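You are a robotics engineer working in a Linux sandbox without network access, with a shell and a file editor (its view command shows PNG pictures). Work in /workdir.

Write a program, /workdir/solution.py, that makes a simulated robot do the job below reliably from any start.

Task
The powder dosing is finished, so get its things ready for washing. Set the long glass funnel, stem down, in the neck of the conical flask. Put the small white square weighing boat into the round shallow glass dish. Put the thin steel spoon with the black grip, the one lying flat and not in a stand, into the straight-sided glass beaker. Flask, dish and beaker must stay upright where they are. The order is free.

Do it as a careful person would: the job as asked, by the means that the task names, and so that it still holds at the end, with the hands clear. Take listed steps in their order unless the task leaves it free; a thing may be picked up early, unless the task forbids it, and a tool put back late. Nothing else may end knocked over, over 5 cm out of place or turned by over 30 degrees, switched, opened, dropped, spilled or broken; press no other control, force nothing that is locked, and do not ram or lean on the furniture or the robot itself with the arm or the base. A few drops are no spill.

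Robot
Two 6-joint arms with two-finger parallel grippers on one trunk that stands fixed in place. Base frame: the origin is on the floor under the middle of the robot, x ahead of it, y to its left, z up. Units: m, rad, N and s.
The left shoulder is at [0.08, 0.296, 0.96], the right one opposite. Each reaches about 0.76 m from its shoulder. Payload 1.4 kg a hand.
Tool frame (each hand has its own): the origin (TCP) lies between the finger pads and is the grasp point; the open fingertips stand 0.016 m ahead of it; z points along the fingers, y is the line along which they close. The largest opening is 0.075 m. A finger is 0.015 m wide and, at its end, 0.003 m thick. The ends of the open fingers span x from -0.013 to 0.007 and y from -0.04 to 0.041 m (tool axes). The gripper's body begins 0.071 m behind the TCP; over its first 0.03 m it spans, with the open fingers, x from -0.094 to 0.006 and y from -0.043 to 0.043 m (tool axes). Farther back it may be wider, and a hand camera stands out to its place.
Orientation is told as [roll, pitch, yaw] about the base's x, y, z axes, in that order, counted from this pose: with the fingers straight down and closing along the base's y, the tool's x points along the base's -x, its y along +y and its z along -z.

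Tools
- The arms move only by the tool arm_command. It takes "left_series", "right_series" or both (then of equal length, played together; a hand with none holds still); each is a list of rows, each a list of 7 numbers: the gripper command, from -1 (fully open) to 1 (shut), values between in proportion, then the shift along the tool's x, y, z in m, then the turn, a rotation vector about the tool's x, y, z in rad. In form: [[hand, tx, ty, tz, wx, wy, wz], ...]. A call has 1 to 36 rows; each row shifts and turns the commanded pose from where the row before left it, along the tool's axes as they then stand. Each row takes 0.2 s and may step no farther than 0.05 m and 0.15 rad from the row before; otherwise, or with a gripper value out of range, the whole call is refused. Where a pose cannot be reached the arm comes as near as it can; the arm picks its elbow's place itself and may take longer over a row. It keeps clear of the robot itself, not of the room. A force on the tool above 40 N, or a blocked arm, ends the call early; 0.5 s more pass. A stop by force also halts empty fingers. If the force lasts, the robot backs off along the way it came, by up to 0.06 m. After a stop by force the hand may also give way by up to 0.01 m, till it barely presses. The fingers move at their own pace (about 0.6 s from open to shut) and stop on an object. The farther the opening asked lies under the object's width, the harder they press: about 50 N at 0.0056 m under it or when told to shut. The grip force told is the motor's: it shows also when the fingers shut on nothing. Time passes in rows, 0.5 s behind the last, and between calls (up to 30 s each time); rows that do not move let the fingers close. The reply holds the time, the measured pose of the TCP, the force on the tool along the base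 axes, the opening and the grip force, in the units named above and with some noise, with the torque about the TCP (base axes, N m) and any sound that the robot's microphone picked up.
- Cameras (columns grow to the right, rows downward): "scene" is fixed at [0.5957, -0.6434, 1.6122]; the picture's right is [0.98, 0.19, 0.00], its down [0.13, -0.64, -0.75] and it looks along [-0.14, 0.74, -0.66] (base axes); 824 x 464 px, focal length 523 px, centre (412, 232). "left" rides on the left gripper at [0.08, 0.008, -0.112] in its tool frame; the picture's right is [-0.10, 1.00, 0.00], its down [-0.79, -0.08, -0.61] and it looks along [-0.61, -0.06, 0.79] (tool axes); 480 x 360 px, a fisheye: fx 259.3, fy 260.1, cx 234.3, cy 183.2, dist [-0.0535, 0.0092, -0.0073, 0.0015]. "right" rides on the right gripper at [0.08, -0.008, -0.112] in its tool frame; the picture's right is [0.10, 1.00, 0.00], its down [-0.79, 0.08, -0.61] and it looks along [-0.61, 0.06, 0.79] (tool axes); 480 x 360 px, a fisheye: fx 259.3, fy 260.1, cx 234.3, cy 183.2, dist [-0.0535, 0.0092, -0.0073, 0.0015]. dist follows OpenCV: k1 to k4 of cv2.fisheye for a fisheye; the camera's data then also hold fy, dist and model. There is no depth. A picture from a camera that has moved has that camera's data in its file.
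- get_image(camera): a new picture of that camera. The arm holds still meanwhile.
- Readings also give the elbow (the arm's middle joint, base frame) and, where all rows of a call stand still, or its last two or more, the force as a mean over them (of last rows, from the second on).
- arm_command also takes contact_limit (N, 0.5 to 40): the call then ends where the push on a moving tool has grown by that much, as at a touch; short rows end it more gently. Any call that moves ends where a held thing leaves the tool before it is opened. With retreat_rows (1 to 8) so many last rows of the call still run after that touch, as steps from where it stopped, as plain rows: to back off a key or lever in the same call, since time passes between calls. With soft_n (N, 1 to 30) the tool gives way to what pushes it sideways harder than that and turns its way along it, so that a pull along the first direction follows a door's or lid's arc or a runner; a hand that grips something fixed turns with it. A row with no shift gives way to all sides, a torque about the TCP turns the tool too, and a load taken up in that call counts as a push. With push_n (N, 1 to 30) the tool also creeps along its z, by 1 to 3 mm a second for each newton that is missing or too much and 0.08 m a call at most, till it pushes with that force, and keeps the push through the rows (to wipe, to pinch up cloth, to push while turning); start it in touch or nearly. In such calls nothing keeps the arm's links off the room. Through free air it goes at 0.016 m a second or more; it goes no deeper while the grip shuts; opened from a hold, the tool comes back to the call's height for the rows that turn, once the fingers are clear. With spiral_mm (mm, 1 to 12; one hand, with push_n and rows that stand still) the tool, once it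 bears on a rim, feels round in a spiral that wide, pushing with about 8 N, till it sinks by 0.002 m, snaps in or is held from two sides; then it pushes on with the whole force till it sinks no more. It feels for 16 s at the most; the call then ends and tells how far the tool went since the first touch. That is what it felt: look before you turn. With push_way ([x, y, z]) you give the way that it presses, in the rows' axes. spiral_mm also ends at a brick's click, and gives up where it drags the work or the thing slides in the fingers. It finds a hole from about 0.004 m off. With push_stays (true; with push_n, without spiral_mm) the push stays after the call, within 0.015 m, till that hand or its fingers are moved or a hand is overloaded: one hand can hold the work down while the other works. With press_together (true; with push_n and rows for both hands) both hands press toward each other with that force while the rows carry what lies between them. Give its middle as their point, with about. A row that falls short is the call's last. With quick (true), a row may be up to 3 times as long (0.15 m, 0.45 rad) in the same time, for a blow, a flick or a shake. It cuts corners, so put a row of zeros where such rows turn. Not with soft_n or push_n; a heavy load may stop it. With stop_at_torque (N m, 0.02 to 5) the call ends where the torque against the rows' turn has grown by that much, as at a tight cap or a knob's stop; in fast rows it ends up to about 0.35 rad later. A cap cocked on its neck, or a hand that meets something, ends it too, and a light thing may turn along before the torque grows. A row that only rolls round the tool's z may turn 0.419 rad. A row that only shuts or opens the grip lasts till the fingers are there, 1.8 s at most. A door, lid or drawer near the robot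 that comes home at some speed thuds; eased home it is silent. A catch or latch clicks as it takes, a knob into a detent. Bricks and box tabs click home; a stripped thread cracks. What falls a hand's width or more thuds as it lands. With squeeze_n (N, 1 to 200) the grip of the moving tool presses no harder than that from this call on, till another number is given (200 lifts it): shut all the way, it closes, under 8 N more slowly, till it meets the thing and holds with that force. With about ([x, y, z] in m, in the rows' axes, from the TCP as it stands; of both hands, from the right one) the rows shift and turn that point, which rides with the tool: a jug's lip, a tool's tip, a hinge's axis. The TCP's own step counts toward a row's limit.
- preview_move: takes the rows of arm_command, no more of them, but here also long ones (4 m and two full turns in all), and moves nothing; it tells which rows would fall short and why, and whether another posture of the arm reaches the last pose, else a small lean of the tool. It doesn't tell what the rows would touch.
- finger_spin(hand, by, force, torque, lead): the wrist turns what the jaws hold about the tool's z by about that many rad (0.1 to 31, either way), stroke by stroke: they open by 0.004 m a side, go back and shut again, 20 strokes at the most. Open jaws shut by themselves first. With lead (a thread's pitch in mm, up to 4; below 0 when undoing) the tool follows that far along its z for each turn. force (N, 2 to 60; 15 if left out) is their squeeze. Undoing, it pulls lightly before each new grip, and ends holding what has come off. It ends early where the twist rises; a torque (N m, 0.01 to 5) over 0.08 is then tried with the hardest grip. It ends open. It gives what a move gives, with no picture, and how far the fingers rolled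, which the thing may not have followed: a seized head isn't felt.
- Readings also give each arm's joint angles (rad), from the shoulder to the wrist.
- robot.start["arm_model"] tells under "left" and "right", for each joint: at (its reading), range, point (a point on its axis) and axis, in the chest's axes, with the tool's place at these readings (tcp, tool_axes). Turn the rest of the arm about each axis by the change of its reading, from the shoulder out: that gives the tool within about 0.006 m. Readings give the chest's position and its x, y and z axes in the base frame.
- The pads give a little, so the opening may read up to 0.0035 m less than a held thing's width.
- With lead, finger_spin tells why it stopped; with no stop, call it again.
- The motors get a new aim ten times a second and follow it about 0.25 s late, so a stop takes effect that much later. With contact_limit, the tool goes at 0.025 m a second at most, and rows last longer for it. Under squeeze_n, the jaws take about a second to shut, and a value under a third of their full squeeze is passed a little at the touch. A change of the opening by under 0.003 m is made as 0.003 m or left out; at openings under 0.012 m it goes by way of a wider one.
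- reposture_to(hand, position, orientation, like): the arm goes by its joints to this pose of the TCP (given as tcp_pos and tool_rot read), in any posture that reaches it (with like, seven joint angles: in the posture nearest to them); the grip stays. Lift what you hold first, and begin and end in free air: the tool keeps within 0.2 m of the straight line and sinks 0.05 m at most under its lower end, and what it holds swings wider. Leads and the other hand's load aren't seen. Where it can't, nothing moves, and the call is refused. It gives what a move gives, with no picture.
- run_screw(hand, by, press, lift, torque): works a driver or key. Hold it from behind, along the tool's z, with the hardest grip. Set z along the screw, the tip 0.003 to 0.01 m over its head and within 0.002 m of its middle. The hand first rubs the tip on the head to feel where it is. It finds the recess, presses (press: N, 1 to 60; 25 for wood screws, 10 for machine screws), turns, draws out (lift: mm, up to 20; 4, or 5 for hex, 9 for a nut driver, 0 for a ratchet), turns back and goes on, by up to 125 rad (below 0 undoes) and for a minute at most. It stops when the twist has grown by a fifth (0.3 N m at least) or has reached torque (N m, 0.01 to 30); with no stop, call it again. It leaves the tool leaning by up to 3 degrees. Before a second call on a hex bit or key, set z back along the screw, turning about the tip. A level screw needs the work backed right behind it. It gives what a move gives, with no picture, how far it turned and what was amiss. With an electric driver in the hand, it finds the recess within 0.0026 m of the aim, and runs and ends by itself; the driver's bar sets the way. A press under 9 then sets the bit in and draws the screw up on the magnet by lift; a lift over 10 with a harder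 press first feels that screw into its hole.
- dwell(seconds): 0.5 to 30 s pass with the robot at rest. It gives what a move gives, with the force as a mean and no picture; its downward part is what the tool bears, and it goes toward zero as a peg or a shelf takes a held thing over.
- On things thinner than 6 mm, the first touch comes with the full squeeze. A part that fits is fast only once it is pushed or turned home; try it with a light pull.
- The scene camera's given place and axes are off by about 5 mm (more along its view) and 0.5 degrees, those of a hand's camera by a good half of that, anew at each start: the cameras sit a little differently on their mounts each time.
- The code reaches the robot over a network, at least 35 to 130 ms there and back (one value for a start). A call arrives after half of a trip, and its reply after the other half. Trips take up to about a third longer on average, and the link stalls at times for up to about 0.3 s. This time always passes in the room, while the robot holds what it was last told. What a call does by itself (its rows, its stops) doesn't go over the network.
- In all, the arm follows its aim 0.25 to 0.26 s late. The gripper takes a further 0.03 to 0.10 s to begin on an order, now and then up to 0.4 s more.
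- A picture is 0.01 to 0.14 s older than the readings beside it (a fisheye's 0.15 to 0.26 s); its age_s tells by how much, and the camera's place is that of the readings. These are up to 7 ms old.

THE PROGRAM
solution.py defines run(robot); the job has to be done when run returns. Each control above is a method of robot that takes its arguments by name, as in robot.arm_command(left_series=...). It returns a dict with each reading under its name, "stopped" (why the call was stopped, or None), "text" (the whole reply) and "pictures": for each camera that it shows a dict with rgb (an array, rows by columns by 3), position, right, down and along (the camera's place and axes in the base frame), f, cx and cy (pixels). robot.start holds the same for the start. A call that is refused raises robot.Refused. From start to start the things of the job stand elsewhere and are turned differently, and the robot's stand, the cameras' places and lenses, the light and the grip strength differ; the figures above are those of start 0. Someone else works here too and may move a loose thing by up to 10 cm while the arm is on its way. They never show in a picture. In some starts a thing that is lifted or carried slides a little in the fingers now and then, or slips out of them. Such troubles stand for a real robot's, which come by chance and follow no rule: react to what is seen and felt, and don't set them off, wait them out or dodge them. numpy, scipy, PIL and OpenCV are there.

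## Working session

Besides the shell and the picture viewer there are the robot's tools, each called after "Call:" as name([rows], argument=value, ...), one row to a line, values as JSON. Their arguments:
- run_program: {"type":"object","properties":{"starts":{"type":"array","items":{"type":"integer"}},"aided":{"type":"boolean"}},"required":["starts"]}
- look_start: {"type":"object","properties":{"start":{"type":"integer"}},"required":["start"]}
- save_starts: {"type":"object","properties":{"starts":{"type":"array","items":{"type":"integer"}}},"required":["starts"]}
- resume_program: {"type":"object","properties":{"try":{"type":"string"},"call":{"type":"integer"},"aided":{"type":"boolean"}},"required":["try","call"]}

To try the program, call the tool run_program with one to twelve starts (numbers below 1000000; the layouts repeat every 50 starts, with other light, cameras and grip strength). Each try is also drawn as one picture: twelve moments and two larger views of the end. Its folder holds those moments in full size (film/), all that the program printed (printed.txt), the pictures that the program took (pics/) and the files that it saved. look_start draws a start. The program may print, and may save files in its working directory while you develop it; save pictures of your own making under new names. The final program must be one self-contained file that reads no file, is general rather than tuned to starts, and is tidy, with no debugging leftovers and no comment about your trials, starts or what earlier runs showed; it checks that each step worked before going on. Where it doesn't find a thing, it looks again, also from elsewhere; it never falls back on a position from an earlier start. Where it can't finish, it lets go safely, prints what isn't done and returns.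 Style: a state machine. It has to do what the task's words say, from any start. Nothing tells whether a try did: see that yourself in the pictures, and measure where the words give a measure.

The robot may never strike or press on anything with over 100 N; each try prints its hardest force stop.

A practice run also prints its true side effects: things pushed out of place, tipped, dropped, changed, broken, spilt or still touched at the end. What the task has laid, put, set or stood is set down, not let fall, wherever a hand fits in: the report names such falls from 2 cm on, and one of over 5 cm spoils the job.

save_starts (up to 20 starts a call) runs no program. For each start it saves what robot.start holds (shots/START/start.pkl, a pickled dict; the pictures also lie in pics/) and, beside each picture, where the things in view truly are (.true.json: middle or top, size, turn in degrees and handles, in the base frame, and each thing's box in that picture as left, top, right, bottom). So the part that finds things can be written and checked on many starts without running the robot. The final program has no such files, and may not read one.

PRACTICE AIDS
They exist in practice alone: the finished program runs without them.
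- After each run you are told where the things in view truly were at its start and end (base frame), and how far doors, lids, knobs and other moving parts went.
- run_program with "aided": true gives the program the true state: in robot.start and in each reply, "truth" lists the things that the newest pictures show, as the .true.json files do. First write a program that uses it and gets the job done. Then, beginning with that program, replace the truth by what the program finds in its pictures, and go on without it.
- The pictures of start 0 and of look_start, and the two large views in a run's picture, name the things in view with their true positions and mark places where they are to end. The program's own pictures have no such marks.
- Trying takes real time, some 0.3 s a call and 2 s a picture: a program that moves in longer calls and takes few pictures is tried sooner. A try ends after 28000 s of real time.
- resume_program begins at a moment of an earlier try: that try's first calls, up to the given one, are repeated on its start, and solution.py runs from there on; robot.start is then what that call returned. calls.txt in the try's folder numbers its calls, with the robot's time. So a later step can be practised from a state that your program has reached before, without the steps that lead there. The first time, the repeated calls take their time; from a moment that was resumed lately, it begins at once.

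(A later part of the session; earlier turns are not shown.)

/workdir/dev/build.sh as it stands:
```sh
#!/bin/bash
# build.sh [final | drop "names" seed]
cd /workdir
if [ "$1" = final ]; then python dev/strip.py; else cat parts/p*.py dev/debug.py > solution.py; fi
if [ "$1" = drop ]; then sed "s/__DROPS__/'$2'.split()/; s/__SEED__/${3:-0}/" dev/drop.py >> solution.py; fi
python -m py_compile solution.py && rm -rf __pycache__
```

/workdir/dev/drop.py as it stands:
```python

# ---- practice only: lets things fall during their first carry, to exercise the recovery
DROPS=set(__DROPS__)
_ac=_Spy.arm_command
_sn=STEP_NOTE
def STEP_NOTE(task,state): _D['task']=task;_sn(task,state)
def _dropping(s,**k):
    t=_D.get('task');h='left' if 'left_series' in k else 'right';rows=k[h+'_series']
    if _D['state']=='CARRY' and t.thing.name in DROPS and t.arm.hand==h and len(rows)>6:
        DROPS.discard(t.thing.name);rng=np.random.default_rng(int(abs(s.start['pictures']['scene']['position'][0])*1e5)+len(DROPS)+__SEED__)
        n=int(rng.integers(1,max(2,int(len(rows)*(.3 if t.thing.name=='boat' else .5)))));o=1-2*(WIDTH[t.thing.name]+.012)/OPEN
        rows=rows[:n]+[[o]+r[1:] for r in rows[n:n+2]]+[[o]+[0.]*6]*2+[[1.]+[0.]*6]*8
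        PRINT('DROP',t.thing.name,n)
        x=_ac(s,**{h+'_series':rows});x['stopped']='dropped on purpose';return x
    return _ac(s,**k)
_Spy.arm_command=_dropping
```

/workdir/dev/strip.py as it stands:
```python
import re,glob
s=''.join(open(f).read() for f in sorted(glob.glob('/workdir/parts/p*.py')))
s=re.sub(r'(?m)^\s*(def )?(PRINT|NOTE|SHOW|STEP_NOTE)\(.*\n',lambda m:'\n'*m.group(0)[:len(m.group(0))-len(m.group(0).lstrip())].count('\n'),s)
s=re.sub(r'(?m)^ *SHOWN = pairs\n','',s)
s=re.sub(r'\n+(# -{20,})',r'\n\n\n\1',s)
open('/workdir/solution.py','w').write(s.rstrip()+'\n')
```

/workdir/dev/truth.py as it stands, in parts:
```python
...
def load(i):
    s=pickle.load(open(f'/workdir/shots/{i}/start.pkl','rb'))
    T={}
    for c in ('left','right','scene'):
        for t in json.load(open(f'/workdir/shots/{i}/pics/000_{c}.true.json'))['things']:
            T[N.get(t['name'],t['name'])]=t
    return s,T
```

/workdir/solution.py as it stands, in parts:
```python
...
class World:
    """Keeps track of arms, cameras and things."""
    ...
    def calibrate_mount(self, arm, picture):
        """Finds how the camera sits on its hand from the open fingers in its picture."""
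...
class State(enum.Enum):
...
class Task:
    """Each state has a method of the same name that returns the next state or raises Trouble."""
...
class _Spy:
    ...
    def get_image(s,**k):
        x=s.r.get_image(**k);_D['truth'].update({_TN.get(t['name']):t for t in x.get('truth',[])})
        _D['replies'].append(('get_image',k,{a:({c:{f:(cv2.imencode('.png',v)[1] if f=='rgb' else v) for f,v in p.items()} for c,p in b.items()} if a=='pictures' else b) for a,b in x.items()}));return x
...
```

```bash
cd /workdir/dev; cat > resume.py <<'EOF'

# ---- practice only: begins at a survey of a resumed try, with the funnel fallen
_spy_init=_Spy.__init__
def _resumed(s,r):
    _spy_init(s,r);pics={}
    for c in ('scene','left','right'):
        x=r.get_image(camera=c);pics[c]=x['pictures'][c]
    s.start={**x,'pictures':pics}
_Spy.__init__=_resumed
def _raise(self):
    W=self.world;P=self.robot.start['pictures']
    for n in ('boat','spoon'): W.things[n].sought=False;self.done.add(n)
    W.things['funnel'].fallen=True
    for arm in W.arms.values(): W.calibrate_mount(arm,P[arm.hand])
    find=World.find;World.find=lambda s,v,t: None if t.name in('boat','spoon') else find(s,v,t)
    return State.SURVEY
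Task.do_raise=_raise
EOF
./build.sh; cat resume.py >> ../solution.py
```

```text
(no output)
```

Call:
resume_program(try="036_start280", call=117, aided=true)

```text
start 280: the program crashed; ended at 257 s after 3 calls; force stops 0; side effects: none; picture: runs/037_start280/film.png
truly, at the start (base frame, m): glass funnel middle [0.495, 0.05, 0.934], turned 180.0 degrees; conical flask middle [0.602, -0.129, 0.982], turned -157.0 degrees; white weighing boat middle [0.474, 0.37, 0.915], turned 123.0 degrees; petri dish middle [0.608, 0.185, 0.917], turned 179.0 degrees; powder spoon middle [0.46, -0.15, 0.924], turned -179.0 degrees; lab beaker middle [0.595, -0.325, 0.957], turned -83.0 degrees; balance power key middle [0.677, 0.295, 0.959], slid to -0.0 (shut 0.0, open 0.002); balance front door middle [0.642, 0.47, 1.099], slid to 0.0 (shut 0.0, open 0.16)
truly, at the end (base frame, m): glass funnel middle [0.425, -0.22, 1.028], turned 49.0 degrees; conical flask middle [0.602, -0.129, 0.982], turned -157.0 degrees; white weighing boat middle [0.611, 0.184, 0.919], turned 79.0 degrees; petri dish middle [0.608, 0.185, 0.917], turned 179.0 degrees; powder spoon middle [0.59, -0.332, 0.972], turned 133.0 degrees; lab beaker middle [0.595, -0.325, 0.957], turned -83.0 degrees; balance front door middle [0.642, 0.47, 1.099], slid to 0.0 (shut 0.0, open 0.16); balance power key middle [0.677, 0.295, 0.959], slid to -0.0 (shut 0.0, open 0.002); acrylic cabinet door middle [0.708, -0.332, 1.163], turned to 0.0 degrees (shut 0.0, open 100.0)
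truly, parts that move: balance power key slides from 0 (shut) to 2 (open) mm: -0 at the start, -0 to -0 on the way, -0 at the end; balance front door slides from 0 (shut) to 160 (open) mm: 0 at the start, 0 to 0 on the way, 0 at the end; acrylic cabinet door turns from 0 (shut) to 100 (open) degrees: 0 at the start, 0 to 0 on the way, 0 at the end; weighing pan slides from 0 (shut) to 3 (open) mm: 0 at the start, 0 to 0 on the way, 0 at the end; balance far door slides from 0 (shut) to 160 (open) mm: 0 at the start, 0 to 0 on the way, 0 at the end; lower acrylic tray slides from 0 (shut) to 170 (open) mm: 0 at the start, 0 to 0 on the way, 0 at the end; middle acrylic tray slides from 0 (shut) to 170 (open) mm: 0 at the start, 0 to 0 on the way, 0 at the end; top acrylic tray slides from 0 (shut) to 170 (open) mm: 0 at the start, 0 to 0 on the way, 0 at the end
Traceback (most recent call last):
  File "solution.py", line 1789, in run
    try: _run(_Spy(robot))
         ~~~~^^^^^^^^^^^^^
  File "solution.py", line 1717, in run
    Task(robot).run()
    ~~~~^^^^^^^
  File "solution.py", line 1352, in __init__
    self.robot, self.world = robot, World(robot)
                                    ~~~~~^^^^^^^
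  File "solution.py", line 1735, in _w
    def _w(s,r): _D['W']=s;_wi(s,r)
                           ~~~^^^^^
  File "solution.py", line 691, in __init__
    self.arms = {hand: Arm(hand, self.belief, robot.start) for hand in SIDE}
                       ~~~^^^^^^^^^^^^^^^^^^^^^^^^^^^^^^^^
  File "solution.py", line 563, in __init__
    self.joints, self.opening = self.joints_in(start), start[hand + "_opening"]
                                ~~~~~~~~~~~~~~^^^^^^^
  File "solution.py", line 568, in joints_in
    q, s = reading[self.hand + "_joint angles"], -SIDE[self.hand]
           ~~~~~~~^^^^^^^^^^^^^^^^^^^^^^^^^^^^^
KeyError: 'left_joint angles'
```

```bash
cd /workdir/dev; sed -i "s/s.start={\*\*x,'pictures':pics}/s.start={**r.start,'pictures':pics}/" resume.py; ./build.sh; cat resume.py >> ../solution.py
```

```text
(no output)
```

Call:
resume_program(try="036_start280", call=117, aided=true)

```text
start 280: the program ran to its end; ended at 430 s after 66 calls; force stops 0; side effects: none; picture: runs/038_start280/film.png
truly, at the start (base frame, m): glass funnel middle [0.495, 0.05, 0.934], turned 180.0 degrees; conical flask middle [0.602, -0.129, 0.982], turned -157.0 degrees; white weighing boat middle [0.474, 0.37, 0.915], turned 123.0 degrees; petri dish middle [0.608, 0.185, 0.917], turned 179.0 degrees; powder spoon middle [0.46, -0.15, 0.924], turned -179.0 degrees; lab beaker middle [0.595, -0.325, 0.957], turned -83.0 degrees; balance power key middle [0.677, 0.295, 0.959], slid to -0.0 (shut 0.0, open 0.002); balance front door middle [0.642, 0.47, 1.099], slid to 0.0 (shut 0.0, open 0.16)
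truly, at the end (base frame, m): glass funnel middle [0.601, -0.131, 1.029], turned -78.0 degrees; conical flask middle [0.601, -0.129, 0.982], turned -157.0 degrees; white weighing boat middle [0.611, 0.184, 0.919], turned 79.0 degrees; petri dish middle [0.608, 0.185, 0.917], turned 179.0 degrees; powder spoon middle [0.59, -0.332, 0.972], turned 133.0 degrees; lab beaker middle [0.595, -0.325, 0.957], turned -83.0 degrees; balance front door middle [0.642, 0.47, 1.099], slid to 0.0 (shut 0.0, open 0.16); balance power key middle [0.677, 0.295, 0.959], slid to -0.0 (shut 0.0, open 0.002); acrylic cabinet door middle [0.708, -0.332, 1.163], turned to 0.0 degrees (shut 0.0, open 100.0)
truly, parts that move: balance power key slides from 0 (shut) to 2 (open) mm: -0 at the start, -0 to -0 on the way, -0 at the end; balance front door slides from 0 (shut) to 160 (open) mm: 0 at the start, 0 to 0 on the way, 0 at the end; acrylic cabinet door turns from 0 (shut) to 100 (open) degrees: 0 at the start, 0 to 0 on the way, 0 at the end; weighing pan slides from 0 (shut) to 3 (open) mm: 0 at the start, 0 to 0 on the way, 0 at the end; middle acrylic tray slides from 0 (shut) to 170 (open) mm: 0 at the start, 0 to 0 on the way, 0 at the end; lower acrylic tray slides from 0 (shut) to 170 (open) mm: 0 at the start, 0 to 0 on the way, 0 at the end; top acrylic tray slides from 0 (shut) to 170 (open) mm: 0 at the start, 0 to 0 on the way, 0 at the end; balance tare key slides from 0 (shut) to 2 (open) mm: -0 at the start, -0 to -0 on the way, -0 at the end
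The boat is in the dish.
The spoon is in the beaker.
The funnel is in the flask.
```

```bash
cd /workdir/dev; cut -c1-150 ../runs/038_start280/log.txt | head -64
```

```text
== RAISE call 0
== SURVEY call 0
    cand beaker scene 0.47 [ 0.592 -0.329] {'s': 0.25, 'l': 0.07, 'r': 0.22}
    cand beaker left 0.28 [ 0.583 -0.297] {'l': 0.07, 's': 0.25, 'r': 0.22}
    cand beaker right 0.4 [ 0.578 -0.328] {'r': 0.22, 's': 0.25, 'l': 0.07}
    cand funnel scene 0.36 [ 0.579 -0.055] {'s': 0.25, 'l': -0.15, 'r': -0.18}
    cand funnel scene 0.2 [0.819 0.389] {'s': -0.02, 'l': -0.13, 'r': 0.0}
    cand funnel left 0.28 [ 0.564 -0.136] {'l': 0.08, 'r': -0.22}
    cand funnel left 0.21 [ 0.608 -0.134] {'l': 0.05, 's': -0.08, 'r': 0.06}
    cand funnel right 0.25 [ 0.56  -0.103] {'r': 0.04, 's': 0.1, 'l': -0.2}
    cand funnel right 0.5 [ 0.423 -0.216] {'r': 0.29}
    cand flask scene 0.57 [ 0.603 -0.122] {'s': 0.35, 'l': 0.16, 'r': 0.27}
    cand flask left 0.37 [ 0.604 -0.128] {'l': 0.15, 's': 0.35, 'r': 0.27}
    cand flask right 0.28 [ 0.603 -0.125] {'r': 0.27, 's': 0.35, 'l': 0.16}
    cand dish scene 0.42 [0.61  0.192] {'s': 0.23, 'l': 0.16, 'r': 0.02}
    cand dish right 0.38 [ 0.419 -0.217] {'r': 0.2, 's': 0.14}
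v0 scene bea .47F,.54TAKEN,.47 fun .36F,.20? fla .57F,.57(.8) dis .42F,.41TAKEN,.50 |
v1 left bea .28?,.29 fun .28?,.21? fla .37F,.38 dis .18?,.43 |
v2 right bea .40F,.44 fun .25?,.50F,.29TAKEN,.51(.8) fla .28?,.78TAKEN,.49(.5) dis .38F,.29 |
   l 8 d116.3 t 289.9 o 0.075 0.1 z 1.0767 short 5 113 
    cand funnel left 0.21 [ 0.669 -0.12 ] {'l': 0.04, 's': -0.26}
    cand funnel scene 0.27 [ 0.829 -0.096] {'s': 0.06, 'l': 0.02}
    cand funnel scene 0.2 [0.825 0.38 ] {'s': -0.01, 'l': -0.12}
v3 left fla .38 dis .42(.8) fun .21?,.14? |
v4 scene bea .46 fla .57 dis .48 fun .27?,.20? |
   l 7 d105.3 t 320.8 o 0.075 0.0 z 1.1124 short 2 102 
   r 19 d119.2 t 325.2 o 0.075 0.0 z 1.0817 short 3 114 
v5 right bea .41 fun .49(.9) fla .48(.4) dis .34 |
v6 scene bea .44 fun .50(.4) dis .50 |
== CHOOSE call 10
   r 15 d112.4 t 330.2 o 0.075 0.0 z 1.1174 short 4 102 
funnel 0.014 right
== PREPARE call 11
v7 scene bea .46 fla .56(.8) dis .50 |
   l 22 d302.4 t 336.3 o 0.075 0.1 z 1.1179 short 2 306 
v8 left bea .43 fun .57 fla .44 |
== APPROACH call 14
   r 25 d192.6 t 342.5 o 0.075 0.0 z 1.2857
   r 24 d221.7 t 347.9 o 0.075 0.1 z 1.1161 short 6 161 
v9 scene bea .45 fun .50 fla .57 dis .48(.9) |
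v10 right bea .44 fun .39(.8) fla .50(.9) |
   r 2 d0.0 t 351.9 o 0.036 0.1 z 1.1127
   r 27 d55.9 t 358.1 o 0.036 0.1 z 1.0694 short 2 43 
v11 scene bea .47 fun .48 fla .56 dis .49(.9) |
v12 right bea .41 fun .36(.6) fla .49 |
== GRASP call 22
   r 6 d26.4 t 361.3 o 0.036 0.1 z 1.0471 short 2 26  miss [ 1.6  0.6  0.4  0.2 -0.5 -0.2]
v13 right bea .40 fun .37(.6) fla .52 |
   r 6 d18.6 t 363.6 o 0.036 0.1 z 1.0308 short 1 19  miss [ 0.9  0.4  0.8 -0.5 -0.4  0.4]
v14 right bea .42 fun .36(.5) fla .54 |
   r 4 d7.2 t 365.4 o 0.036 0.2 z 1.028 short 3 5  miss [-0.7 -1.3  2.7  0.1 -0.4 -0.3]
   r 4 d3.7 t 366.9 o 0.036 0.0 z 1.0245 short 2 4  miss [-1.7 -1.2 -0.7 -0.4  0.7  0. ]
   r 4 d4.0 t 368.3 o 0.036 0.1 z 1.0256 short 0 2  miss [-0.3  0.   0.2  0.3 -0.2  0. ]
   settled [-0.3  0.   0.2]
   r 8 d0.0 t 371.5 o 0.0093 31.6 z 1.0261
== LIFT call 30
   r 8 d40.8 t 373.7 o 0.0093 32.2 z 1.0519 short 3 35  miss [ 1.5  1.  -2.7  0.4  0.6 -0.1]
== CARRY call 31
0.0129 [0.3029 0.     0.    ]
   r 33 d73.9 t 381.1 o 0.0093 32.2 z 1.1249
   r 32 d153.2 t 388.1 o 0.0092 31.9 z 1.2032 short 3 253 
== ALIGN call 33
v15 left bea .42 fla .44(.9) fun .33(.4) | fun tip[ -6.  -4. 183.] err[ 1.  1. -4.] tilt 2/2
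v16 scene bea .46 fla .53 dis .49(.9) fun .28(.7),.27(.7) | fun tip[ -6.  -4. 183.] err[ 1.  1. -4.] tilt 2/2
```

View /workdir/runs/038_start280/film.png

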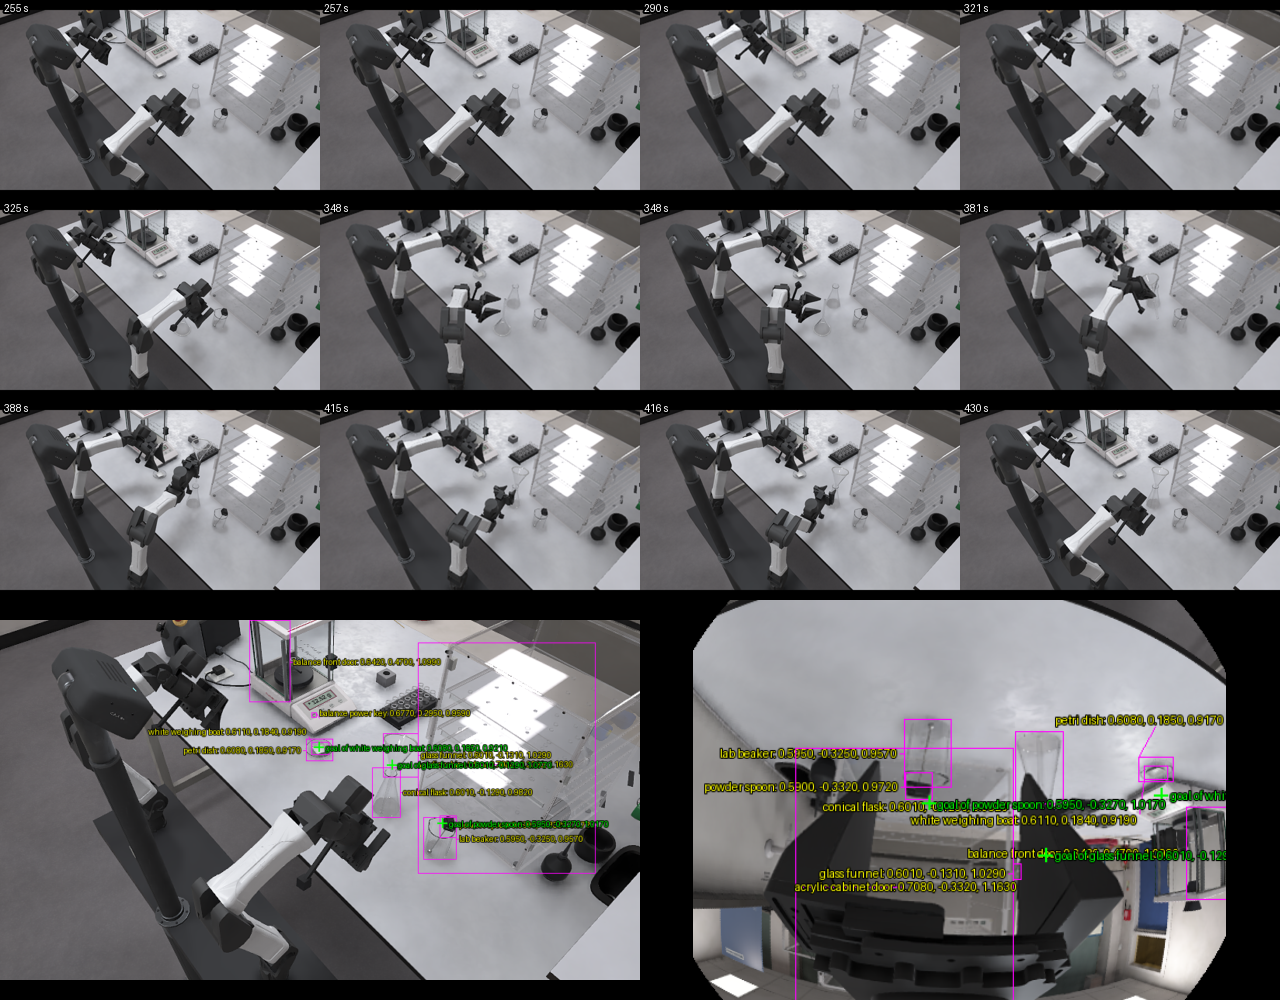

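```bash
cd /workdir/dev; ./build.sh
```

```text
(no output)
```

Call:
run_program(starts=[300,301,302,304,305,307,308,310,311,313,314,316], aided=true)

```text
start 300: the program ran to its end; ended at 227 s after 122 calls; force stops 0; side effects: none; picture: runs/039_start300/film.png
truly, at the start (base frame, m): glass funnel middle [0.545, 0.1, 0.934], turned 180.0 degrees; conical flask middle [0.707, -0.013, 0.982], turned 78.0 degrees; white weighing boat middle [0.462, 0.361, 0.915], turned 11.0 degrees; petri dish middle [0.53, 0.272, 0.917], turned -176.0 degrees; powder spoon middle [0.51, -0.1, 0.924], turned -179.0 degrees; lab beaker middle [0.586, -0.249, 0.957], turned 84.0 degrees; balance power key middle [0.727, 0.345, 0.959], slid to -0.0 (shut 0.0, open 0.002)
truly, at the end (base frame, m): glass funnel middle [0.706, -0.015, 1.029], turned 151.0 degrees; conical flask middle [0.707, -0.012, 0.982], turned 78.0 degrees; white weighing boat middle [0.533, 0.271, 0.919], turned -4.0 degrees; petri dish middle [0.53, 0.272, 0.917], turned -176.0 degrees; powder spoon middle [0.584, -0.246, 0.972], turned -158.0 degrees; lab beaker middle [0.586, -0.249, 0.957], turned 84.0 degrees; balance front door middle [0.692, 0.52, 1.099], slid to 0.0 (shut 0.0, open 0.16)
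truly, parts that move: balance power key slides from 0 (shut) to 2 (open) mm: -0 at the start, -0 to -0 on the way, -0 at the end; balance front door slides from 0 (shut) to 160 (open) mm: 0 at the start, 0 to 0 on the way, 0 at the end; weighing pan slides from 0 (shut) to 3 (open) mm: 0 at the start, 0 to 0 on the way, 0 at the end; balance far door slides from 0 (shut) to 160 (open) mm: 0 at the start, 0 to 0 on the way, 0 at the end; acrylic cabinet door turns from 0 (shut) to 100 (open) degrees: 0 at the start, 0 to 0 on the way, 0 at the end; lower acrylic tray slides from 0 (shut) to 170 (open) mm: 0 at the start, 0 to 0 on the way, 0 at the end; middle acrylic tray slides from 0 (shut) to 170 (open) mm: 0 at the start, 0 to 0 on the way, 0 at the end; top acrylic tray slides from 0 (shut) to 170 (open) mm: 0 at the start, 0 to 0 on the way, 0 at the end
The boat is in the dish.
The spoon is in the beaker.
The funnel is in the flask.

start 301: the program ran to its end; ended at 241 s after 121 calls; force stops 0; side effects: none; picture: runs/039_start301/film.png
truly, at the start (base frame, m): glass funnel middle [0.495, 0.05, 0.934], turned 180.0 degrees; conical flask middle [0.704, -0.015, 0.982], turned -172.0 degrees; white weighing boat middle [0.519, 0.387, 0.915], turned 156.0 degrees; petri dish middle [0.485, 0.261, 0.917], turned -15.0 degrees; powder spoon middle [0.46, -0.15, 0.924], turned -179.0 degrees; lab beaker middle [0.574, -0.067, 0.957], turned 83.0 degrees; balance power key middle [0.677, 0.295, 0.959], slid to -0.0 (shut 0.0, open 0.002); balance front door middle [0.642, 0.47, 1.099], slid to 0.0 (shut 0.0, open 0.16); balance tare key middle [0.717, 0.295, 0.959], slid to -0.0 (shut 0.0, open 0.002)
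truly, at the end (base frame, m): glass funnel middle [0.705, -0.014, 1.029], turned 156.0 degrees; conical flask middle [0.704, -0.016, 0.982], turned -172.0 degrees; white weighing boat middle [0.487, 0.259, 0.919], turned 174.0 degrees; petri dish middle [0.485, 0.261, 0.917], turned -15.0 degrees; powder spoon middle [0.575, -0.07, 0.972], turned -161.0 degrees; lab beaker middle [0.574, -0.067, 0.957], turned 83.0 degrees; balance front door middle [0.642, 0.47, 1.099], slid to 0.0 (shut 0.0, open 0.16); acrylic cabinet door middle [0.708, -0.332, 1.163], turned to 0.0 degrees (shut 0.0, open 100.0); balance power key middle [0.677, 0.295, 0.959], slid to -0.0 (shut 0.0, open 0.002)
truly, parts that move: balance power key slides from 0 (shut) to 2 (open) mm: -0 at the start, -0 to -0 on the way, -0 at the end; balance front door slides from 0 (shut) to 160 (open) mm: 0 at the start, 0 to 0 on the way, 0 at the end; balance tare key slides from 0 (shut) to 2 (open) mm: -0 at the start, -0 to -0 on the way, -0 at the end; acrylic cabinet door turns from 0 (shut) to 100 (open) degrees: 0 at the start, 0 to 0 on the way, 0 at the end; weighing pan slides from 0 (shut) to 3 (open) mm: 0 at the start, 0 to 0 on the way, 0 at the end; balance calibrate key slides from 0 (shut) to 2 (open) mm: -0 at the start, -0 to -0 on the way, -0 at the end; balance print key slides from 0 (shut) to 2 (open) mm: -0 at the start, -0 to -0 on the way, -0 at the end; balance far door slides from 0 (shut) to 160 (open) mm: 0 at the start, 0 to 0 on the way, 0 at the end
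The boat is in the dish.
The spoon is in the beaker.
The funnel is in the flask.

start 302: the program ran to its end; ended at 232 s after 123 calls; force stops 0; side effects: none; picture: runs/039_start302/film.png
truly, at the start (base frame, m): glass funnel middle [0.495, 0.05, 0.934], turned 180.0 degrees; conical flask middle [0.692, 0.004, 0.982], turned 153.0 degrees; white weighing boat middle [0.46, 0.15, 0.915], turned 159.0 degrees; petri dish middle [0.538, 0.296, 0.917], turned -113.0 degrees; powder spoon middle [0.46, -0.15, 0.924], turned -179.0 degrees; lab beaker middle [0.587, -0.273, 0.957], turned 167.0 degrees; balance power key middle [0.677, 0.295, 0.959], slid to -0.0 (shut 0.0, open 0.002); balance front door middle [0.642, 0.47, 1.099], slid to 0.0 (shut 0.0, open 0.16)
truly, at the end (base frame, m): glass funnel middle [0.699, 0.009, 1.032], turned 156.0 degrees; conical flask middle [0.692, 0.003, 0.982], turned 153.0 degrees; white weighing boat middle [0.54, 0.298, 0.919], turned 179.0 degrees; petri dish middle [0.538, 0.296, 0.917], turned -113.0 degrees; powder spoon middle [0.584, -0.275, 0.971], turned -159.0 degrees; lab beaker middle [0.587, -0.273, 0.957], turned 167.0 degrees; balance front door middle [0.642, 0.47, 1.099], slid to 0.0 (shut 0.0, open 0.16); balance power key middle [0.677, 0.295, 0.959], slid to -0.0 (shut 0.0, open 0.002); acrylic cabinet door middle [0.708, -0.332, 1.163], turned to 0.0 degrees (shut 0.0, open 100.0)
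truly, parts that move: balance power key slides from 0 (shut) to 2 (open) mm: -0 at the start, -0 to -0 on the way, -0 at the end; balance front door slides from 0 (shut) to 160 (open) mm: 0 at the start, 0 to 0 on the way, 0 at the end; acrylic cabinet door turns from 0 (shut) to 100 (open) degrees: 0 at the start, 0 to 0 on the way, 0 at the end; weighing pan slides from 0 (shut) to 3 (open) mm: 0 at the start, 0 to 0 on the way, 0 at the end; balance tare key slides from 0 (shut) to 2 (open) mm: -0 at the start, -0 to -0 on the way, -0 at the end; balance calibrate key slides from 0 (shut) to 2 (open) mm: -0 at the start, -0 to -0 on the way, -0 at the end; balance print key slides from 0 (shut) to 2 (open) mm: -0 at the start, -0 to -0 on the way, -0 at the end; balance far door slides from 0 (shut) to 160 (open) mm: 0 at the start, 0 to 0 on the way, 0 at the end
The boat is in the dish.
The spoon is in the beaker.
The funnel is in the flask.

start 304: the program ran to its end; ended at 236 s after 134 calls; force stops 0; side effects: none; picture: runs/039_start304/film.png
truly, at the start (base frame, m): glass funnel middle [0.545, 0.1, 0.934], turned 180.0 degrees; conical flask middle [0.672, -0.106, 0.982], turned -145.0 degrees; white weighing boat middle [0.493, 0.347, 0.915], turned 37.0 degrees; petri dish middle [0.581, 0.229, 0.917], turned 118.0 degrees; powder spoon middle [0.51, -0.1, 0.924], turned -179.0 degrees; lab beaker middle [0.558, -0.241, 0.957], turned -52.0 degrees; balance power key middle [0.727, 0.345, 0.959], slid to -0.0 (shut 0.0, open 0.002)
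truly, at the end (base frame, m): glass funnel middle [0.673, -0.104, 1.029], turned 145.0 degrees; conical flask middle [0.672, -0.106, 0.982], turned -145.0 degrees; white weighing boat middle [0.584, 0.228, 0.919], turned -8.0 degrees; petri dish middle [0.581, 0.229, 0.917], turned 118.0 degrees; powder spoon middle [0.557, -0.241, 0.972], turned -172.0 degrees; lab beaker middle [0.558, -0.241, 0.957], turned -52.0 degrees; balance front door middle [0.692, 0.52, 1.099], slid to 0.0 (shut 0.0, open 0.16)
truly, parts that move: balance power key slides from 0 (shut) to 2 (open) mm: -0 at the start, -0 to -0 on the way, -0 at the end; balance front door slides from 0 (shut) to 160 (open) mm: 0 at the start, 0 to 0 on the way, 0 at the end; balance tare key slides from 0 (shut) to 2 (open) mm: -0 at the start, -0 to -0 on the way, -0 at the end; balance calibrate key slides from 0 (shut) to 2 (open) mm: -0 at the start, -0 to -0 on the way, -0 at the end; weighing pan slides from 0 (shut) to 3 (open) mm: 0 at the start, 0 to 0 on the way, 0 at the end; balance far door slides from 0 (shut) to 160 (open) mm: 0 at the start, 0 to 0 on the way, 0 at the end; acrylic cabinet door turns from 0 (shut) to 100 (open) degrees: 0 at the start, 0 to 0 on the way, 0 at the end; lower acrylic tray slides from 0 (shut) to 170 (open) mm: 0 at the start, 0 to 0 on the way, 0 at the end
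The boat is in the dish.
The spoon is in the beaker.
The funnel is in the flask.

start 305: the program ran to its end; ended at 235 s after 134 calls; force stops 0; side effects: none; picture: runs/039_start305/film.png
truly, at the start (base frame, m): glass funnel middle [0.545, 0.0, 0.934], turned 180.0 degrees; conical flask middle [0.734, -0.078, 0.982], turned 175.0 degrees; white weighing boat middle [0.443, 0.298, 0.915], turned 75.0 degrees; petri dish middle [0.589, 0.157, 0.917], turned -68.0 degrees; powder spoon middle [0.51, -0.2, 0.924], turned -179.0 degrees; lab beaker middle [0.621, -0.314, 0.957], turned -29.0 degrees; balance power key middle [0.727, 0.245, 0.959], slid to -0.0 (shut 0.0, open 0.002)
truly, at the end (base frame, m): glass funnel middle [0.726, -0.082, 1.032], turned 150.0 degrees; conical flask middle [0.734, -0.078, 0.982], turned 175.0 degrees; white weighing boat middle [0.591, 0.155, 0.919], turned 74.0 degrees; petri dish middle [0.589, 0.157, 0.917], turned -68.0 degrees; powder spoon middle [0.625, -0.321, 0.974], turned 139.0 degrees; lab beaker middle [0.621, -0.314, 0.957], turned -29.0 degrees; balance front door middle [0.692, 0.42, 1.099], slid to 0.0 (shut 0.0, open 0.16)
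truly, parts that move: balance power key slides from 0 (shut) to 2 (open) mm: -0 at the start, -0 to -0 on the way, -0 at the end; balance front door slides from 0 (shut) to 160 (open) mm: 0 at the start, 0 to 0 on the way, 0 at the end; weighing pan slides from 0 (shut) to 3 (open) mm: 0 at the start, 0 to 0 on the way, 0 at the end; balance far door slides from 0 (shut) to 160 (open) mm: 0 at the start, 0 to 0 on the way, 0 at the end; balance tare key slides from 0 (shut) to 2 (open) mm: -0 at the start, -0 to -0 on the way, -0 at the end; balance calibrate key slides from 0 (shut) to 2 (open) mm: -0 at the start, -0 to -0 on the way, -0 at the end; acrylic cabinet door turns from 0 (shut) to 100 (open) degrees: 0 at the start, 0 to 0 on the way, 0 at the end; lower acrylic tray slides from 0 (shut) to 170 (open) mm: 0 at the start, 0 to 0 on the way, 0 at the end
The boat is in the dish.
The spoon is in the beaker.
The funnel is in the flask.

start 307: the program ran to its end; ended at 232 s after 129 calls; force stops 0; side effects: none; picture: runs/039_start307/film.png
truly, at the start (base frame, m): glass funnel middle [0.495, 0.05, 0.934], turned 180.0 degrees; conical flask middle [0.725, 0.033, 0.982], turned -145.0 degrees; white weighing boat middle [0.398, 0.196, 0.915], turned -15.0 degrees; petri dish middle [0.527, 0.234, 0.917], turned 1.0 degrees; powder spoon middle [0.46, -0.15, 0.924], turned -179.0 degrees; lab beaker middle [0.63, -0.146, 0.957], turned -164.0 degrees; balance power key middle [0.677, 0.295, 0.959], slid to -0.0 (shut 0.0, open 0.002); balance front door middle [0.642, 0.47, 1.099], slid to 0.0 (shut 0.0, open 0.16); balance tare key middle [0.717, 0.295, 0.959], slid to -0.0 (shut 0.0, open 0.002)
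truly, at the end (base frame, m): glass funnel middle [0.72, 0.033, 1.031], turned 153.0 degrees; conical flask middle [0.725, 0.032, 0.982], turned -146.0 degrees; white weighing boat middle [0.528, 0.234, 0.919], turned -7.0 degrees; petri dish middle [0.527, 0.234, 0.917], turned 1.0 degrees; powder spoon middle [0.625, -0.139, 0.971], turned -132.0 degrees; lab beaker middle [0.63, -0.146, 0.957], turned -164.0 degrees; balance front door middle [0.642, 0.47, 1.099], slid to 0.0 (shut 0.0, open 0.16); acrylic cabinet door middle [0.708, -0.332, 1.163], turned to 0.0 degrees (shut 0.0, open 100.0)
truly, parts that move: balance power key slides from 0 (shut) to 2 (open) mm: -0 at the start, -0 to -0 on the way, -0 at the end; balance front door slides from 0 (shut) to 160 (open) mm: 0 at the start, 0 to 0 on the way, 0 at the end; balance tare key slides from 0 (shut) to 2 (open) mm: -0 at the start, -0 to -0 on the way, -0 at the end; acrylic cabinet door turns from 0 (shut) to 100 (open) degrees: 0 at the start, 0 to 0 on the way, 0 at the end; weighing pan slides from 0 (shut) to 3 (open) mm: 0 at the start, 0 to 0 on the way, 0 at the end; balance far door slides from 0 (shut) to 160 (open) mm: 0 at the start, 0 to 0 on the way, 0 at the end; lower acrylic tray slides from 0 (shut) to 170 (open) mm: 0 at the start, 0 to 0 on the way, 0 at the end; balance calibrate key slides from 0 (shut) to 2 (open) mm: -0 at the start, -0 to -0 on the way, -0 at the end
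The boat is in the dish.
The spoon is in the beaker.
The funnel is in the flask.

start 308: the program ran to its end; ended at 228 s after 119 calls; force stops 0; side effects: none; picture: runs/039_start308/film.png
truly, at the start (base frame, m): glass funnel middle [0.495, 0.05, 0.934], turned 180.0 degrees; conical flask middle [0.647, -0.067, 0.982], turned -164.0 degrees; white weighing boat middle [0.562, 0.27, 0.915], turned -143.0 degrees; petri dish middle [0.453, 0.262, 0.917], turned -9.0 degrees; powder spoon middle [0.46, -0.15, 0.924], turned -179.0 degrees; lab beaker middle [0.625, -0.196, 0.957], turned -20.0 degrees; balance power key middle [0.677, 0.295, 0.959], slid to -0.0 (shut 0.0, open 0.002); balance front door middle [0.642, 0.47, 1.099], slid to 0.0 (shut 0.0, open 0.16); balance tare key middle [0.717, 0.295, 0.959], slid to -0.0 (shut 0.0, open 0.002)
truly, at the end (base frame, m): glass funnel middle [0.655, -0.071, 1.032], turned 148.0 degrees; conical flask middle [0.647, -0.067, 0.982], turned -164.0 degrees; white weighing boat middle [0.451, 0.262, 0.919], turned 176.0 degrees; petri dish middle [0.453, 0.262, 0.917], turned -9.0 degrees; powder spoon middle [0.623, -0.191, 0.972], turned -143.0 degrees; lab beaker middle [0.625, -0.196, 0.957], turned -20.0 degrees; balance front door middle [0.642, 0.47, 1.099], slid to 0.0 (shut 0.0, open 0.16); acrylic cabinet door middle [0.708, -0.332, 1.163], turned to 0.0 degrees (shut 0.0, open 100.0); balance power key middle [0.677, 0.295, 0.959], slid to -0.0 (shut 0.0, open 0.002)
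truly, parts that move: balance power key slides from 0 (shut) to 2 (open) mm: -0 at the start, -0 to -0 on the way, -0 at the end; balance front door slides from 0 (shut) to 160 (open) mm: 0 at the start, 0 to 0 on the way, 0 at the end; balance tare key slides from 0 (shut) to 2 (open) mm: -0 at the start, -0 to -0 on the way, -0 at the end; acrylic cabinet door turns from 0 (shut) to 100 (open) degrees: 0 at the start, 0 to 0 on the way, 0 at the end; balance calibrate key slides from 0 (shut) to 2 (open) mm: -0 at the start, -0 to -0 on the way, -0 at the end; balance print key slides from 0 (shut) to 2 (open) mm: -0 at the start, -0 to -0 on the way, -0 at the end; weighing pan slides from 0 (shut) to 3 (open) mm: 0 at the start, 0 to 0 on the way, 0 at the end; balance far door slides from 0 (shut) to 160 (open) mm: 0 at the start, 0 to 0 on the way, 0 at the end
The boat is in the dish.
The spoon is in the beaker.
The funnel is in the flask.

start 310: the program ran to its end; ended at 229 s after 125 calls; force stops 0; side effects: none; picture: runs/039_start310/film.png
truly, at the start (base frame, m): glass funnel middle [0.495, 0.0, 0.934], turned 180.0 degrees; conical flask middle [0.7, -0.015, 0.982], turned 172.0 degrees; white weighing boat middle [0.533, 0.319, 0.915], turned 165.0 degrees; petri dish middle [0.642, 0.118, 0.917], turned -4.0 degrees; powder spoon middle [0.46, -0.2, 0.924], turned -179.0 degrees; lab beaker middle [0.623, -0.127, 0.957], turned -53.0 degrees; balance front door middle [0.642, 0.42, 1.099], slid to 0.0 (shut 0.0, open 0.16); balance power key middle [0.677, 0.245, 0.959], slid to -0.0 (shut 0.0, open 0.002); balance tare key middle [0.717, 0.245, 0.959], slid to -0.0 (shut 0.0, open 0.002); analytical balance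 middle [0.737, 0.392, 1.072], turned -90.0 degrees; glass vial middle [0.737, 0.428, 1.034], turned -90.0 degrees
truly, at the end (base frame, m): glass funnel middle [0.695, -0.018, 1.032], turned 155.0 degrees; conical flask middle [0.7, -0.015, 0.982], turned 172.0 degrees; white weighing boat middle [0.641, 0.118, 0.919], turned 164.0 degrees; petri dish middle [0.642, 0.118, 0.917], turned -4.0 degrees; powder spoon middle [0.622, -0.128, 0.972], turned -153.0 degrees; lab beaker middle [0.623, -0.127, 0.957], turned -53.0 degrees; balance front door middle [0.642, 0.42, 1.099], slid to 0.0 (shut 0.0, open 0.16); balance power key middle [0.677, 0.245, 0.959], slid to -0.0 (shut 0.0, open 0.002); acrylic cabinet door middle [0.708, -0.382, 1.163], turned to 0.0 degrees (shut 0.0, open 100.0)
truly, parts that move: balance front door slides from 0 (shut) to 160 (open) mm: 0 at the start, 0 to 0 on the way, 0 at the end; balance power key slides from 0 (shut) to 2 (open) mm: -0 at the start, -0 to -0 on the way, -0 at the end; balance tare key slides from 0 (shut) to 2 (open) mm: -0 at the start, -0 to -0 on the way, -0 at the end; acrylic cabinet door turns from 0 (shut) to 100 (open) degrees: 0 at the start, 0 to 0 on the way, 0 at the end; weighing pan slides from 0 (shut) to 3 (open) mm: 0 at the start, 0 to 0 on the way, 0 at the end; balance calibrate key slides from 0 (shut) to 2 (open) mm: -0 at the start, -0 to -0 on the way, -0 at the end; balance print key slides from 0 (shut) to 2 (open) mm: -0 at the start, -0 to -0 on the way, -0 at the end; balance far door slides from 0 (shut) to 160 (open) mm: 0 at the start, 0 to 0 on the way, 0 at the end
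The boat is in the dish.
The spoon is in the beaker.
The funnel is in the flask.

start 311: the program ran to its end; ended at 321 s after 161 calls; force stops 0; side effects: none; picture: runs/039_start311/film.png
truly, at the start (base frame, m): glass funnel middle [0.545, -0.1, 0.934], turned 180.0 degrees; conical flask middle [0.791, -0.152, 0.982], turned 141.0 degrees; white weighing boat middle [0.474, 0.245, 0.915], turned -82.0 degrees; petri dish middle [0.494, 0.106, 0.917], turned -126.0 degrees; powder spoon middle [0.51, -0.3, 0.924], turned -179.0 degrees; lab beaker middle [0.669, -0.414, 0.957], turned -37.0 degrees; balance power key middle [0.727, 0.145, 0.959], slid to -0.0 (shut 0.0, open 0.002); analytical balance cord middle [0.628, 0.552, 0.919]
truly, at the end (base frame, m): glass funnel middle [0.794, -0.154, 1.029], turned 155.0 degrees; conical flask middle [0.793, -0.152, 0.982], turned 140.0 degrees; white weighing boat middle [0.494, 0.105, 0.919], turned -115.0 degrees; petri dish middle [0.494, 0.106, 0.917], turned -126.0 degrees; powder spoon middle [0.671, -0.417, 0.974], turned -28.0 degrees; lab beaker middle [0.666, -0.411, 0.957], turned -37.0 degrees; balance front door middle [0.692, 0.32, 1.099], slid to 0.0 (shut 0.0, open 0.16)
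truly, parts that move: balance power key slides from 0 (shut) to 2 (open) mm: -0 at the start, -0 to -0 on the way, -0 at the end; balance front door slides from 0 (shut) to 160 (open) mm: 0 at the start, 0 to 0 on the way, 0 at the end; weighing pan slides from 0 (shut) to 3 (open) mm: 0 at the start, 0 to 0 on the way, 0 at the end; balance far door slides from 0 (shut) to 160 (open) mm: 0 at the start, 0 to 0 on the way, 0 at the end; acrylic cabinet door turns from 0 (shut) to 100 (open) degrees: 0 at the start, 0 to 0 on the way, 0 at the end; lower acrylic tray slides from 0 (shut) to 170 (open) mm: 0 at the start, 0 to 0 on the way, 0 at the end; middle acrylic tray slides from 0 (shut) to 170 (open) mm: 0 at the start, 0 to 0 on the way, 0 at the end; top acrylic tray slides from 0 (shut) to 170 (open) mm: 0 at the start, 0 to 0 on the way, 0 at the end
Could not lay the thing on the bench for a new grip: the right arm stopped: stopped in row 22 (right hand): the held thing left the tool; the commanded pose is now the measured one
The boat is in the dish.
The spoon is in the beaker.
The funnel is in the flask.

start 313: the program ran to its end; ended at 230 s after 121 calls; force stops 0; side effects: none; picture: runs/039_start313/film.png
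truly, at the start (base frame, m): glass funnel middle [0.545, 0.0, 0.934], turned 180.0 degrees; conical flask middle [0.682, -0.214, 0.982], turned -166.0 degrees; white weighing boat middle [0.437, 0.317, 0.915], turned -138.0 degrees; petri dish middle [0.699, 0.136, 0.917], turned -88.0 degrees; powder spoon middle [0.51, -0.2, 0.924], turned -179.0 degrees; lab beaker middle [0.591, -0.336, 0.957], turned 161.0 degrees; balance power key middle [0.727, 0.245, 0.959], slid to -0.0 (shut 0.0, open 0.002)
truly, at the end (base frame, m): glass funnel middle [0.683, -0.212, 1.029], turned 124.0 degrees; conical flask middle [0.682, -0.214, 0.982], turned -166.0 degrees; white weighing boat middle [0.697, 0.137, 0.919], turned 164.0 degrees; petri dish middle [0.699, 0.136, 0.917], turned -88.0 degrees; powder spoon middle [0.588, -0.33, 0.972], turned -165.0 degrees; lab beaker middle [0.591, -0.336, 0.957], turned 161.0 degrees; balance front door middle [0.692, 0.42, 1.099], slid to 0.0 (shut 0.0, open 0.16)
truly, parts that move: balance power key slides from 0 (shut) to 2 (open) mm: -0 at the start, -0 to -0 on the way, -0 at the end; balance front door slides from 0 (shut) to 160 (open) mm: 0 at the start, 0 to 0 on the way, 0 at the end; weighing pan slides from 0 (shut) to 3 (open) mm: 0 at the start, 0 to 0 on the way, 0 at the end; balance far door slides from 0 (shut) to 160 (open) mm: 0 at the start, 0 to 0 on the way, 0 at the end; balance tare key slides from 0 (shut) to 2 (open) mm: -0 at the start, -0 to -0 on the way, -0 at the end; balance calibrate key slides from 0 (shut) to 2 (open) mm: -0 at the start, -0 to -0 on the way, -0 at the end; balance print key slides from 0 (shut) to 2 (open) mm: -0 at the start, -0 to -0 on the way, -0 at the end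; acrylic cabinet door turns from 0 (shut) to 100 (open) degrees: 0 at the start, 0 to 0 on the way, 0 at the end
The boat is in the dish.
The spoon is in the beaker.
The funnel is in the flask.

start 314: the program ran to its end; ended at 215 s after 120 calls; force stops 0; side effects: none; picture: runs/039_start314/film.png
truly, at the start (base frame, m): glass funnel middle [0.495, 0.1, 0.934], turned 180.0 degrees; conical flask middle [0.711, -0.023, 0.982], turned -151.0 degrees; white weighing boat middle [0.399, 0.257, 0.915], turned 3.0 degrees; petri dish middle [0.549, 0.299, 0.917], turned -13.0 degrees; powder spoon middle [0.46, -0.1, 0.924], turned -179.0 degrees; lab beaker middle [0.589, -0.252, 0.957], turned 156.0 degrees; balance power key middle [0.677, 0.345, 0.959], slid to -0.0 (shut 0.0, open 0.002); balance front door middle [0.642, 0.52, 1.099], slid to 0.0 (shut 0.0, open 0.16); balance tare key middle [0.717, 0.345, 0.959], slid to -0.0 (shut 0.0, open 0.002)
truly, at the end (base frame, m): glass funnel middle [0.711, -0.023, 1.029], turned 133.0 degrees; conical flask middle [0.711, -0.023, 0.982], turned -151.0 degrees; white weighing boat middle [0.549, 0.303, 0.919], turned 0.0 degrees; petri dish middle [0.549, 0.299, 0.917], turned -13.0 degrees; powder spoon middle [0.585, -0.253, 0.972], turned -144.0 degrees; lab beaker middle [0.589, -0.252, 0.957], turned 156.0 degrees; balance front door middle [0.642, 0.52, 1.099], slid to 0.0 (shut 0.0, open 0.16); acrylic cabinet door middle [0.708, -0.282, 1.163], turned to 0.0 degrees (shut 0.0, open 100.0)
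truly, parts that move: balance power key slides from 0 (shut) to 2 (open) mm: -0 at the start, -0 to -0 on the way, -0 at the end; balance front door slides from 0 (shut) to 160 (open) mm: 0 at the start, 0 to 0 on the way, 0 at the end; balance tare key slides from 0 (shut) to 2 (open) mm: -0 at the start, -0 to -0 on the way, -0 at the end; acrylic cabinet door turns from 0 (shut) to 100 (open) degrees: 0 at the start, 0 to 0 on the way, 0 at the end; weighing pan slides from 0 (shut) to 3 (open) mm: 0 at the start, 0 to 0 on the way, 0 at the end; balance far door slides from 0 (shut) to 160 (open) mm: 0 at the start, 0 to 0 on the way, 0 at the end; lower acrylic tray slides from 0 (shut) to 170 (open) mm: 0 at the start, 0 to 0 on the way, 0 at the end; middle acrylic tray slides from 0 (shut) to 170 (open) mm: 0 at the start, 0 to 0 on the way, 0 at the end
The boat is in the dish.
The spoon is in the beaker.
The funnel is in the flask.

start 316: the program ran to its end; ended at 213 s after 122 calls; force stops 0; side effects: none; picture: runs/039_start316/film.png
truly, at the start (base frame, m): glass funnel middle [0.495, 0.05, 0.934], turned 180.0 degrees; conical flask middle [0.641, -0.074, 0.982], turned -59.0 degrees; white weighing boat middle [0.551, 0.346, 0.915], turned 109.0 degrees; petri dish middle [0.459, 0.174, 0.917], turned -55.0 degrees; powder spoon middle [0.46, -0.15, 0.924], turned -179.0 degrees; lab beaker middle [0.556, -0.236, 0.957], turned -109.0 degrees; balance power key middle [0.677, 0.295, 0.959], slid to -0.0 (shut 0.0, open 0.002); balance front door middle [0.642, 0.47, 1.099], slid to 0.0 (shut 0.0, open 0.16); balance tare key middle [0.717, 0.295, 0.959], slid to -0.0 (shut 0.0, open 0.002)
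truly, at the end (base frame, m): glass funnel middle [0.642, -0.074, 1.029], turned 149.0 degrees; conical flask middle [0.641, -0.075, 0.982], turned -59.0 degrees; white weighing boat middle [0.457, 0.175, 0.919], turned 73.0 degrees; petri dish middle [0.459, 0.174, 0.917], turned -55.0 degrees; powder spoon middle [0.492, -0.262, 0.972], turned -170.0 degrees; lab beaker middle [0.495, -0.262, 0.957], turned -110.0 degrees; balance front door middle [0.642, 0.47, 1.099], slid to 0.0 (shut 0.0, open 0.16); balance power key middle [0.677, 0.295, 0.959], slid to -0.0 (shut 0.0, open 0.002); acrylic cabinet door middle [0.708, -0.332, 1.163], turned to 0.0 degrees (shut 0.0, open 100.0); balance tare key middle [0.717, 0.295, 0.959], slid to -0.0 (shut 0.0, open 0.002)
truly, parts that move: balance power key slides from 0 (shut) to 2 (open) mm: -0 at the start, -0 to -0 on the way, -0 at the end; balance front door slides from 0 (shut) to 160 (open) mm: 0 at the start, 0 to 0 on the way, 0 at the end; balance tare key slides from 0 (shut) to 2 (open) mm: -0 at the start, -0 to -0 on the way, -0 at the end; acrylic cabinet door turns from 0 (shut) to 100 (open) degrees: 0 at the start, 0 to 0 on the way, 0 at the end; balance calibrate key slides from 0 (shut) to 2 (open) mm: -0 at the start, -0 to -0 on the way, -0 at the end; weighing pan slides from 0 (shut) to 3 (open) mm: 0 at the start, 0 to 0 on the way, 0 at the end; balance far door slides from 0 (shut) to 160 (open) mm: 0 at the start, 0 to 0 on the way, 0 at the end; lower acrylic tray slides from 0 (shut) to 170 (open) mm: 0 at the start, 0 to 0 on the way, 0 at the end
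The boat is in the dish.
The spoon is in the beaker.
The funnel is in the flask.
```

```bash
cd /workdir/dev; grep -n -E '^==|TROUBLE|relay|^[-0-9]|^(spoon|funnel|boat)' ../runs/039_start311/log.txt | cut -c1-110 | paste - - | cut -c1-190; python - <<'EOF'
import pickle
s,rep=pickle.load(open('/workdir/runs/039_start311/log.pkl','rb'))
last=None
for i,(k,a,x) in enumerate(rep):
    for t in x.get('truth',[]):
        if t['name']=='powder spoon':
            d=(t['centre'],t['yaw'],t['tilt'])
            if d!=last: print(i,x.get('t'),d)
            last=d
EOF
```

```text
1:== RAISE call 0	13:== SURVEY call 4
17:== CHOOSE call 7	18:boat 0.0199 left
19:== PREPARE call 7	21:== APPROACH call 8
29:== GRASP call 15	37:== LIFT call 21
39:== CARRY call 22	40:0.02 [-0.417  0.     0.   ]
42:== ALIGN call 23	45:== LOWER call 25
50:== RELEASE call 28	53:== CHECK call 30
57:== CHOOSE call 32	60:spoon 0.0172 right
61:== PREPARE call 34	64:== APPROACH call 36
69:== GRASP call 40	77:== LIFT call 46
79:== CARRY call 47	80:0.0183 [-0.7077  0.384   1.    ]
82:== ALIGN call 48	88:== CARRY call 52
89:0.02 [-0.3576  0.3316  0.    ]	91:== ALIGN call 53
95:== CARRY call 56	96:-0.022 [-0.1831  0.2793  0.    ]
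97:== LAY_DOWN call 56	101:0.0 0.02 [ 0.4107 -0.4464  0.9451] [-0.     -0.1304 -0.9915]
103:TROUBLE the right arm stopped: stopped in row 22 (right hand): the held thing left the tool; the commanded	104:== RECOVER call 60
112:== SURVEY call 67	127:== CHOOSE call 70
128:spoon 0.0153 right	129:== PREPARE call 70
132:== APPROACH call 72	137:== GRASP call 76
147:== LIFT call 84	149:== CARRY call 85
150:0.0172 [-0.5309  0.384   1.    ]	153:== ALIGN call 87
163:== LOWER call 95	170:== RELEASE call 100
173:== CHECK call 102	178:== CHOOSE call 105
182:funnel 0.0138 right	183:== PREPARE call 108
186:== APPROACH call 110	191:== GRASP call 114
201:== LIFT call 122	203:== CARRY call 123
204:0.0148 [ 0.2015 -0.0873  0.    ]	207:== ALIGN call 125
212:== CARRY call 129	213:0.0061 [0.2017 0.     0.    ]
215:== ALIGN call 130	219:== LOWER call 133
230:== RELEASE call 142	238:== CHECK call 149
243:== CHOOSE call 152	247:== FINISH call 155
0 5.4 ([0.51, -0.3, 0.924], -179.0, 90)
45 82.5 ([0.509, -0.3, 0.924], -6.0, 90)
46 84.9 ([0.499, -0.301, 0.966], -2.0, 91)
47 92.1 ([0.719, -0.465, 1.098], 137.0, 10)
52 106.5 ([0.706, -0.426, 1.095], 157.0, 2)
56 114.8 ([0.706, -0.427, 1.095], 157.0, 2)
59 123.6 ([0.502, -0.562, 0.924], -8.0, 90)
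83 175.4 ([0.502, -0.558, 0.926], -79.0, 90)
84 177.8 ([0.489, -0.553, 0.956], -83.0, 91)
85 182.5 ([0.557, -0.495, 1.048], -46.0, 67)
86 186.9 ([0.689, -0.429, 1.112], -28.0, 23)
87 192.3 ([0.689, -0.428, 1.112], -28.0, 23)
91 196.8 ([0.69, -0.424, 1.084], -27.0, 23)
95 201.9 ([0.681, -0.418, 1.036], -28.0, 26)
97 205.1 ([0.674, -0.412, 0.998], -27.0, 25)
99 207.7 ([0.669, -0.411, 0.981], -28.0, 27)
100 208.9 ([0.671, -0.417, 0.974], -28.0, 18)
```

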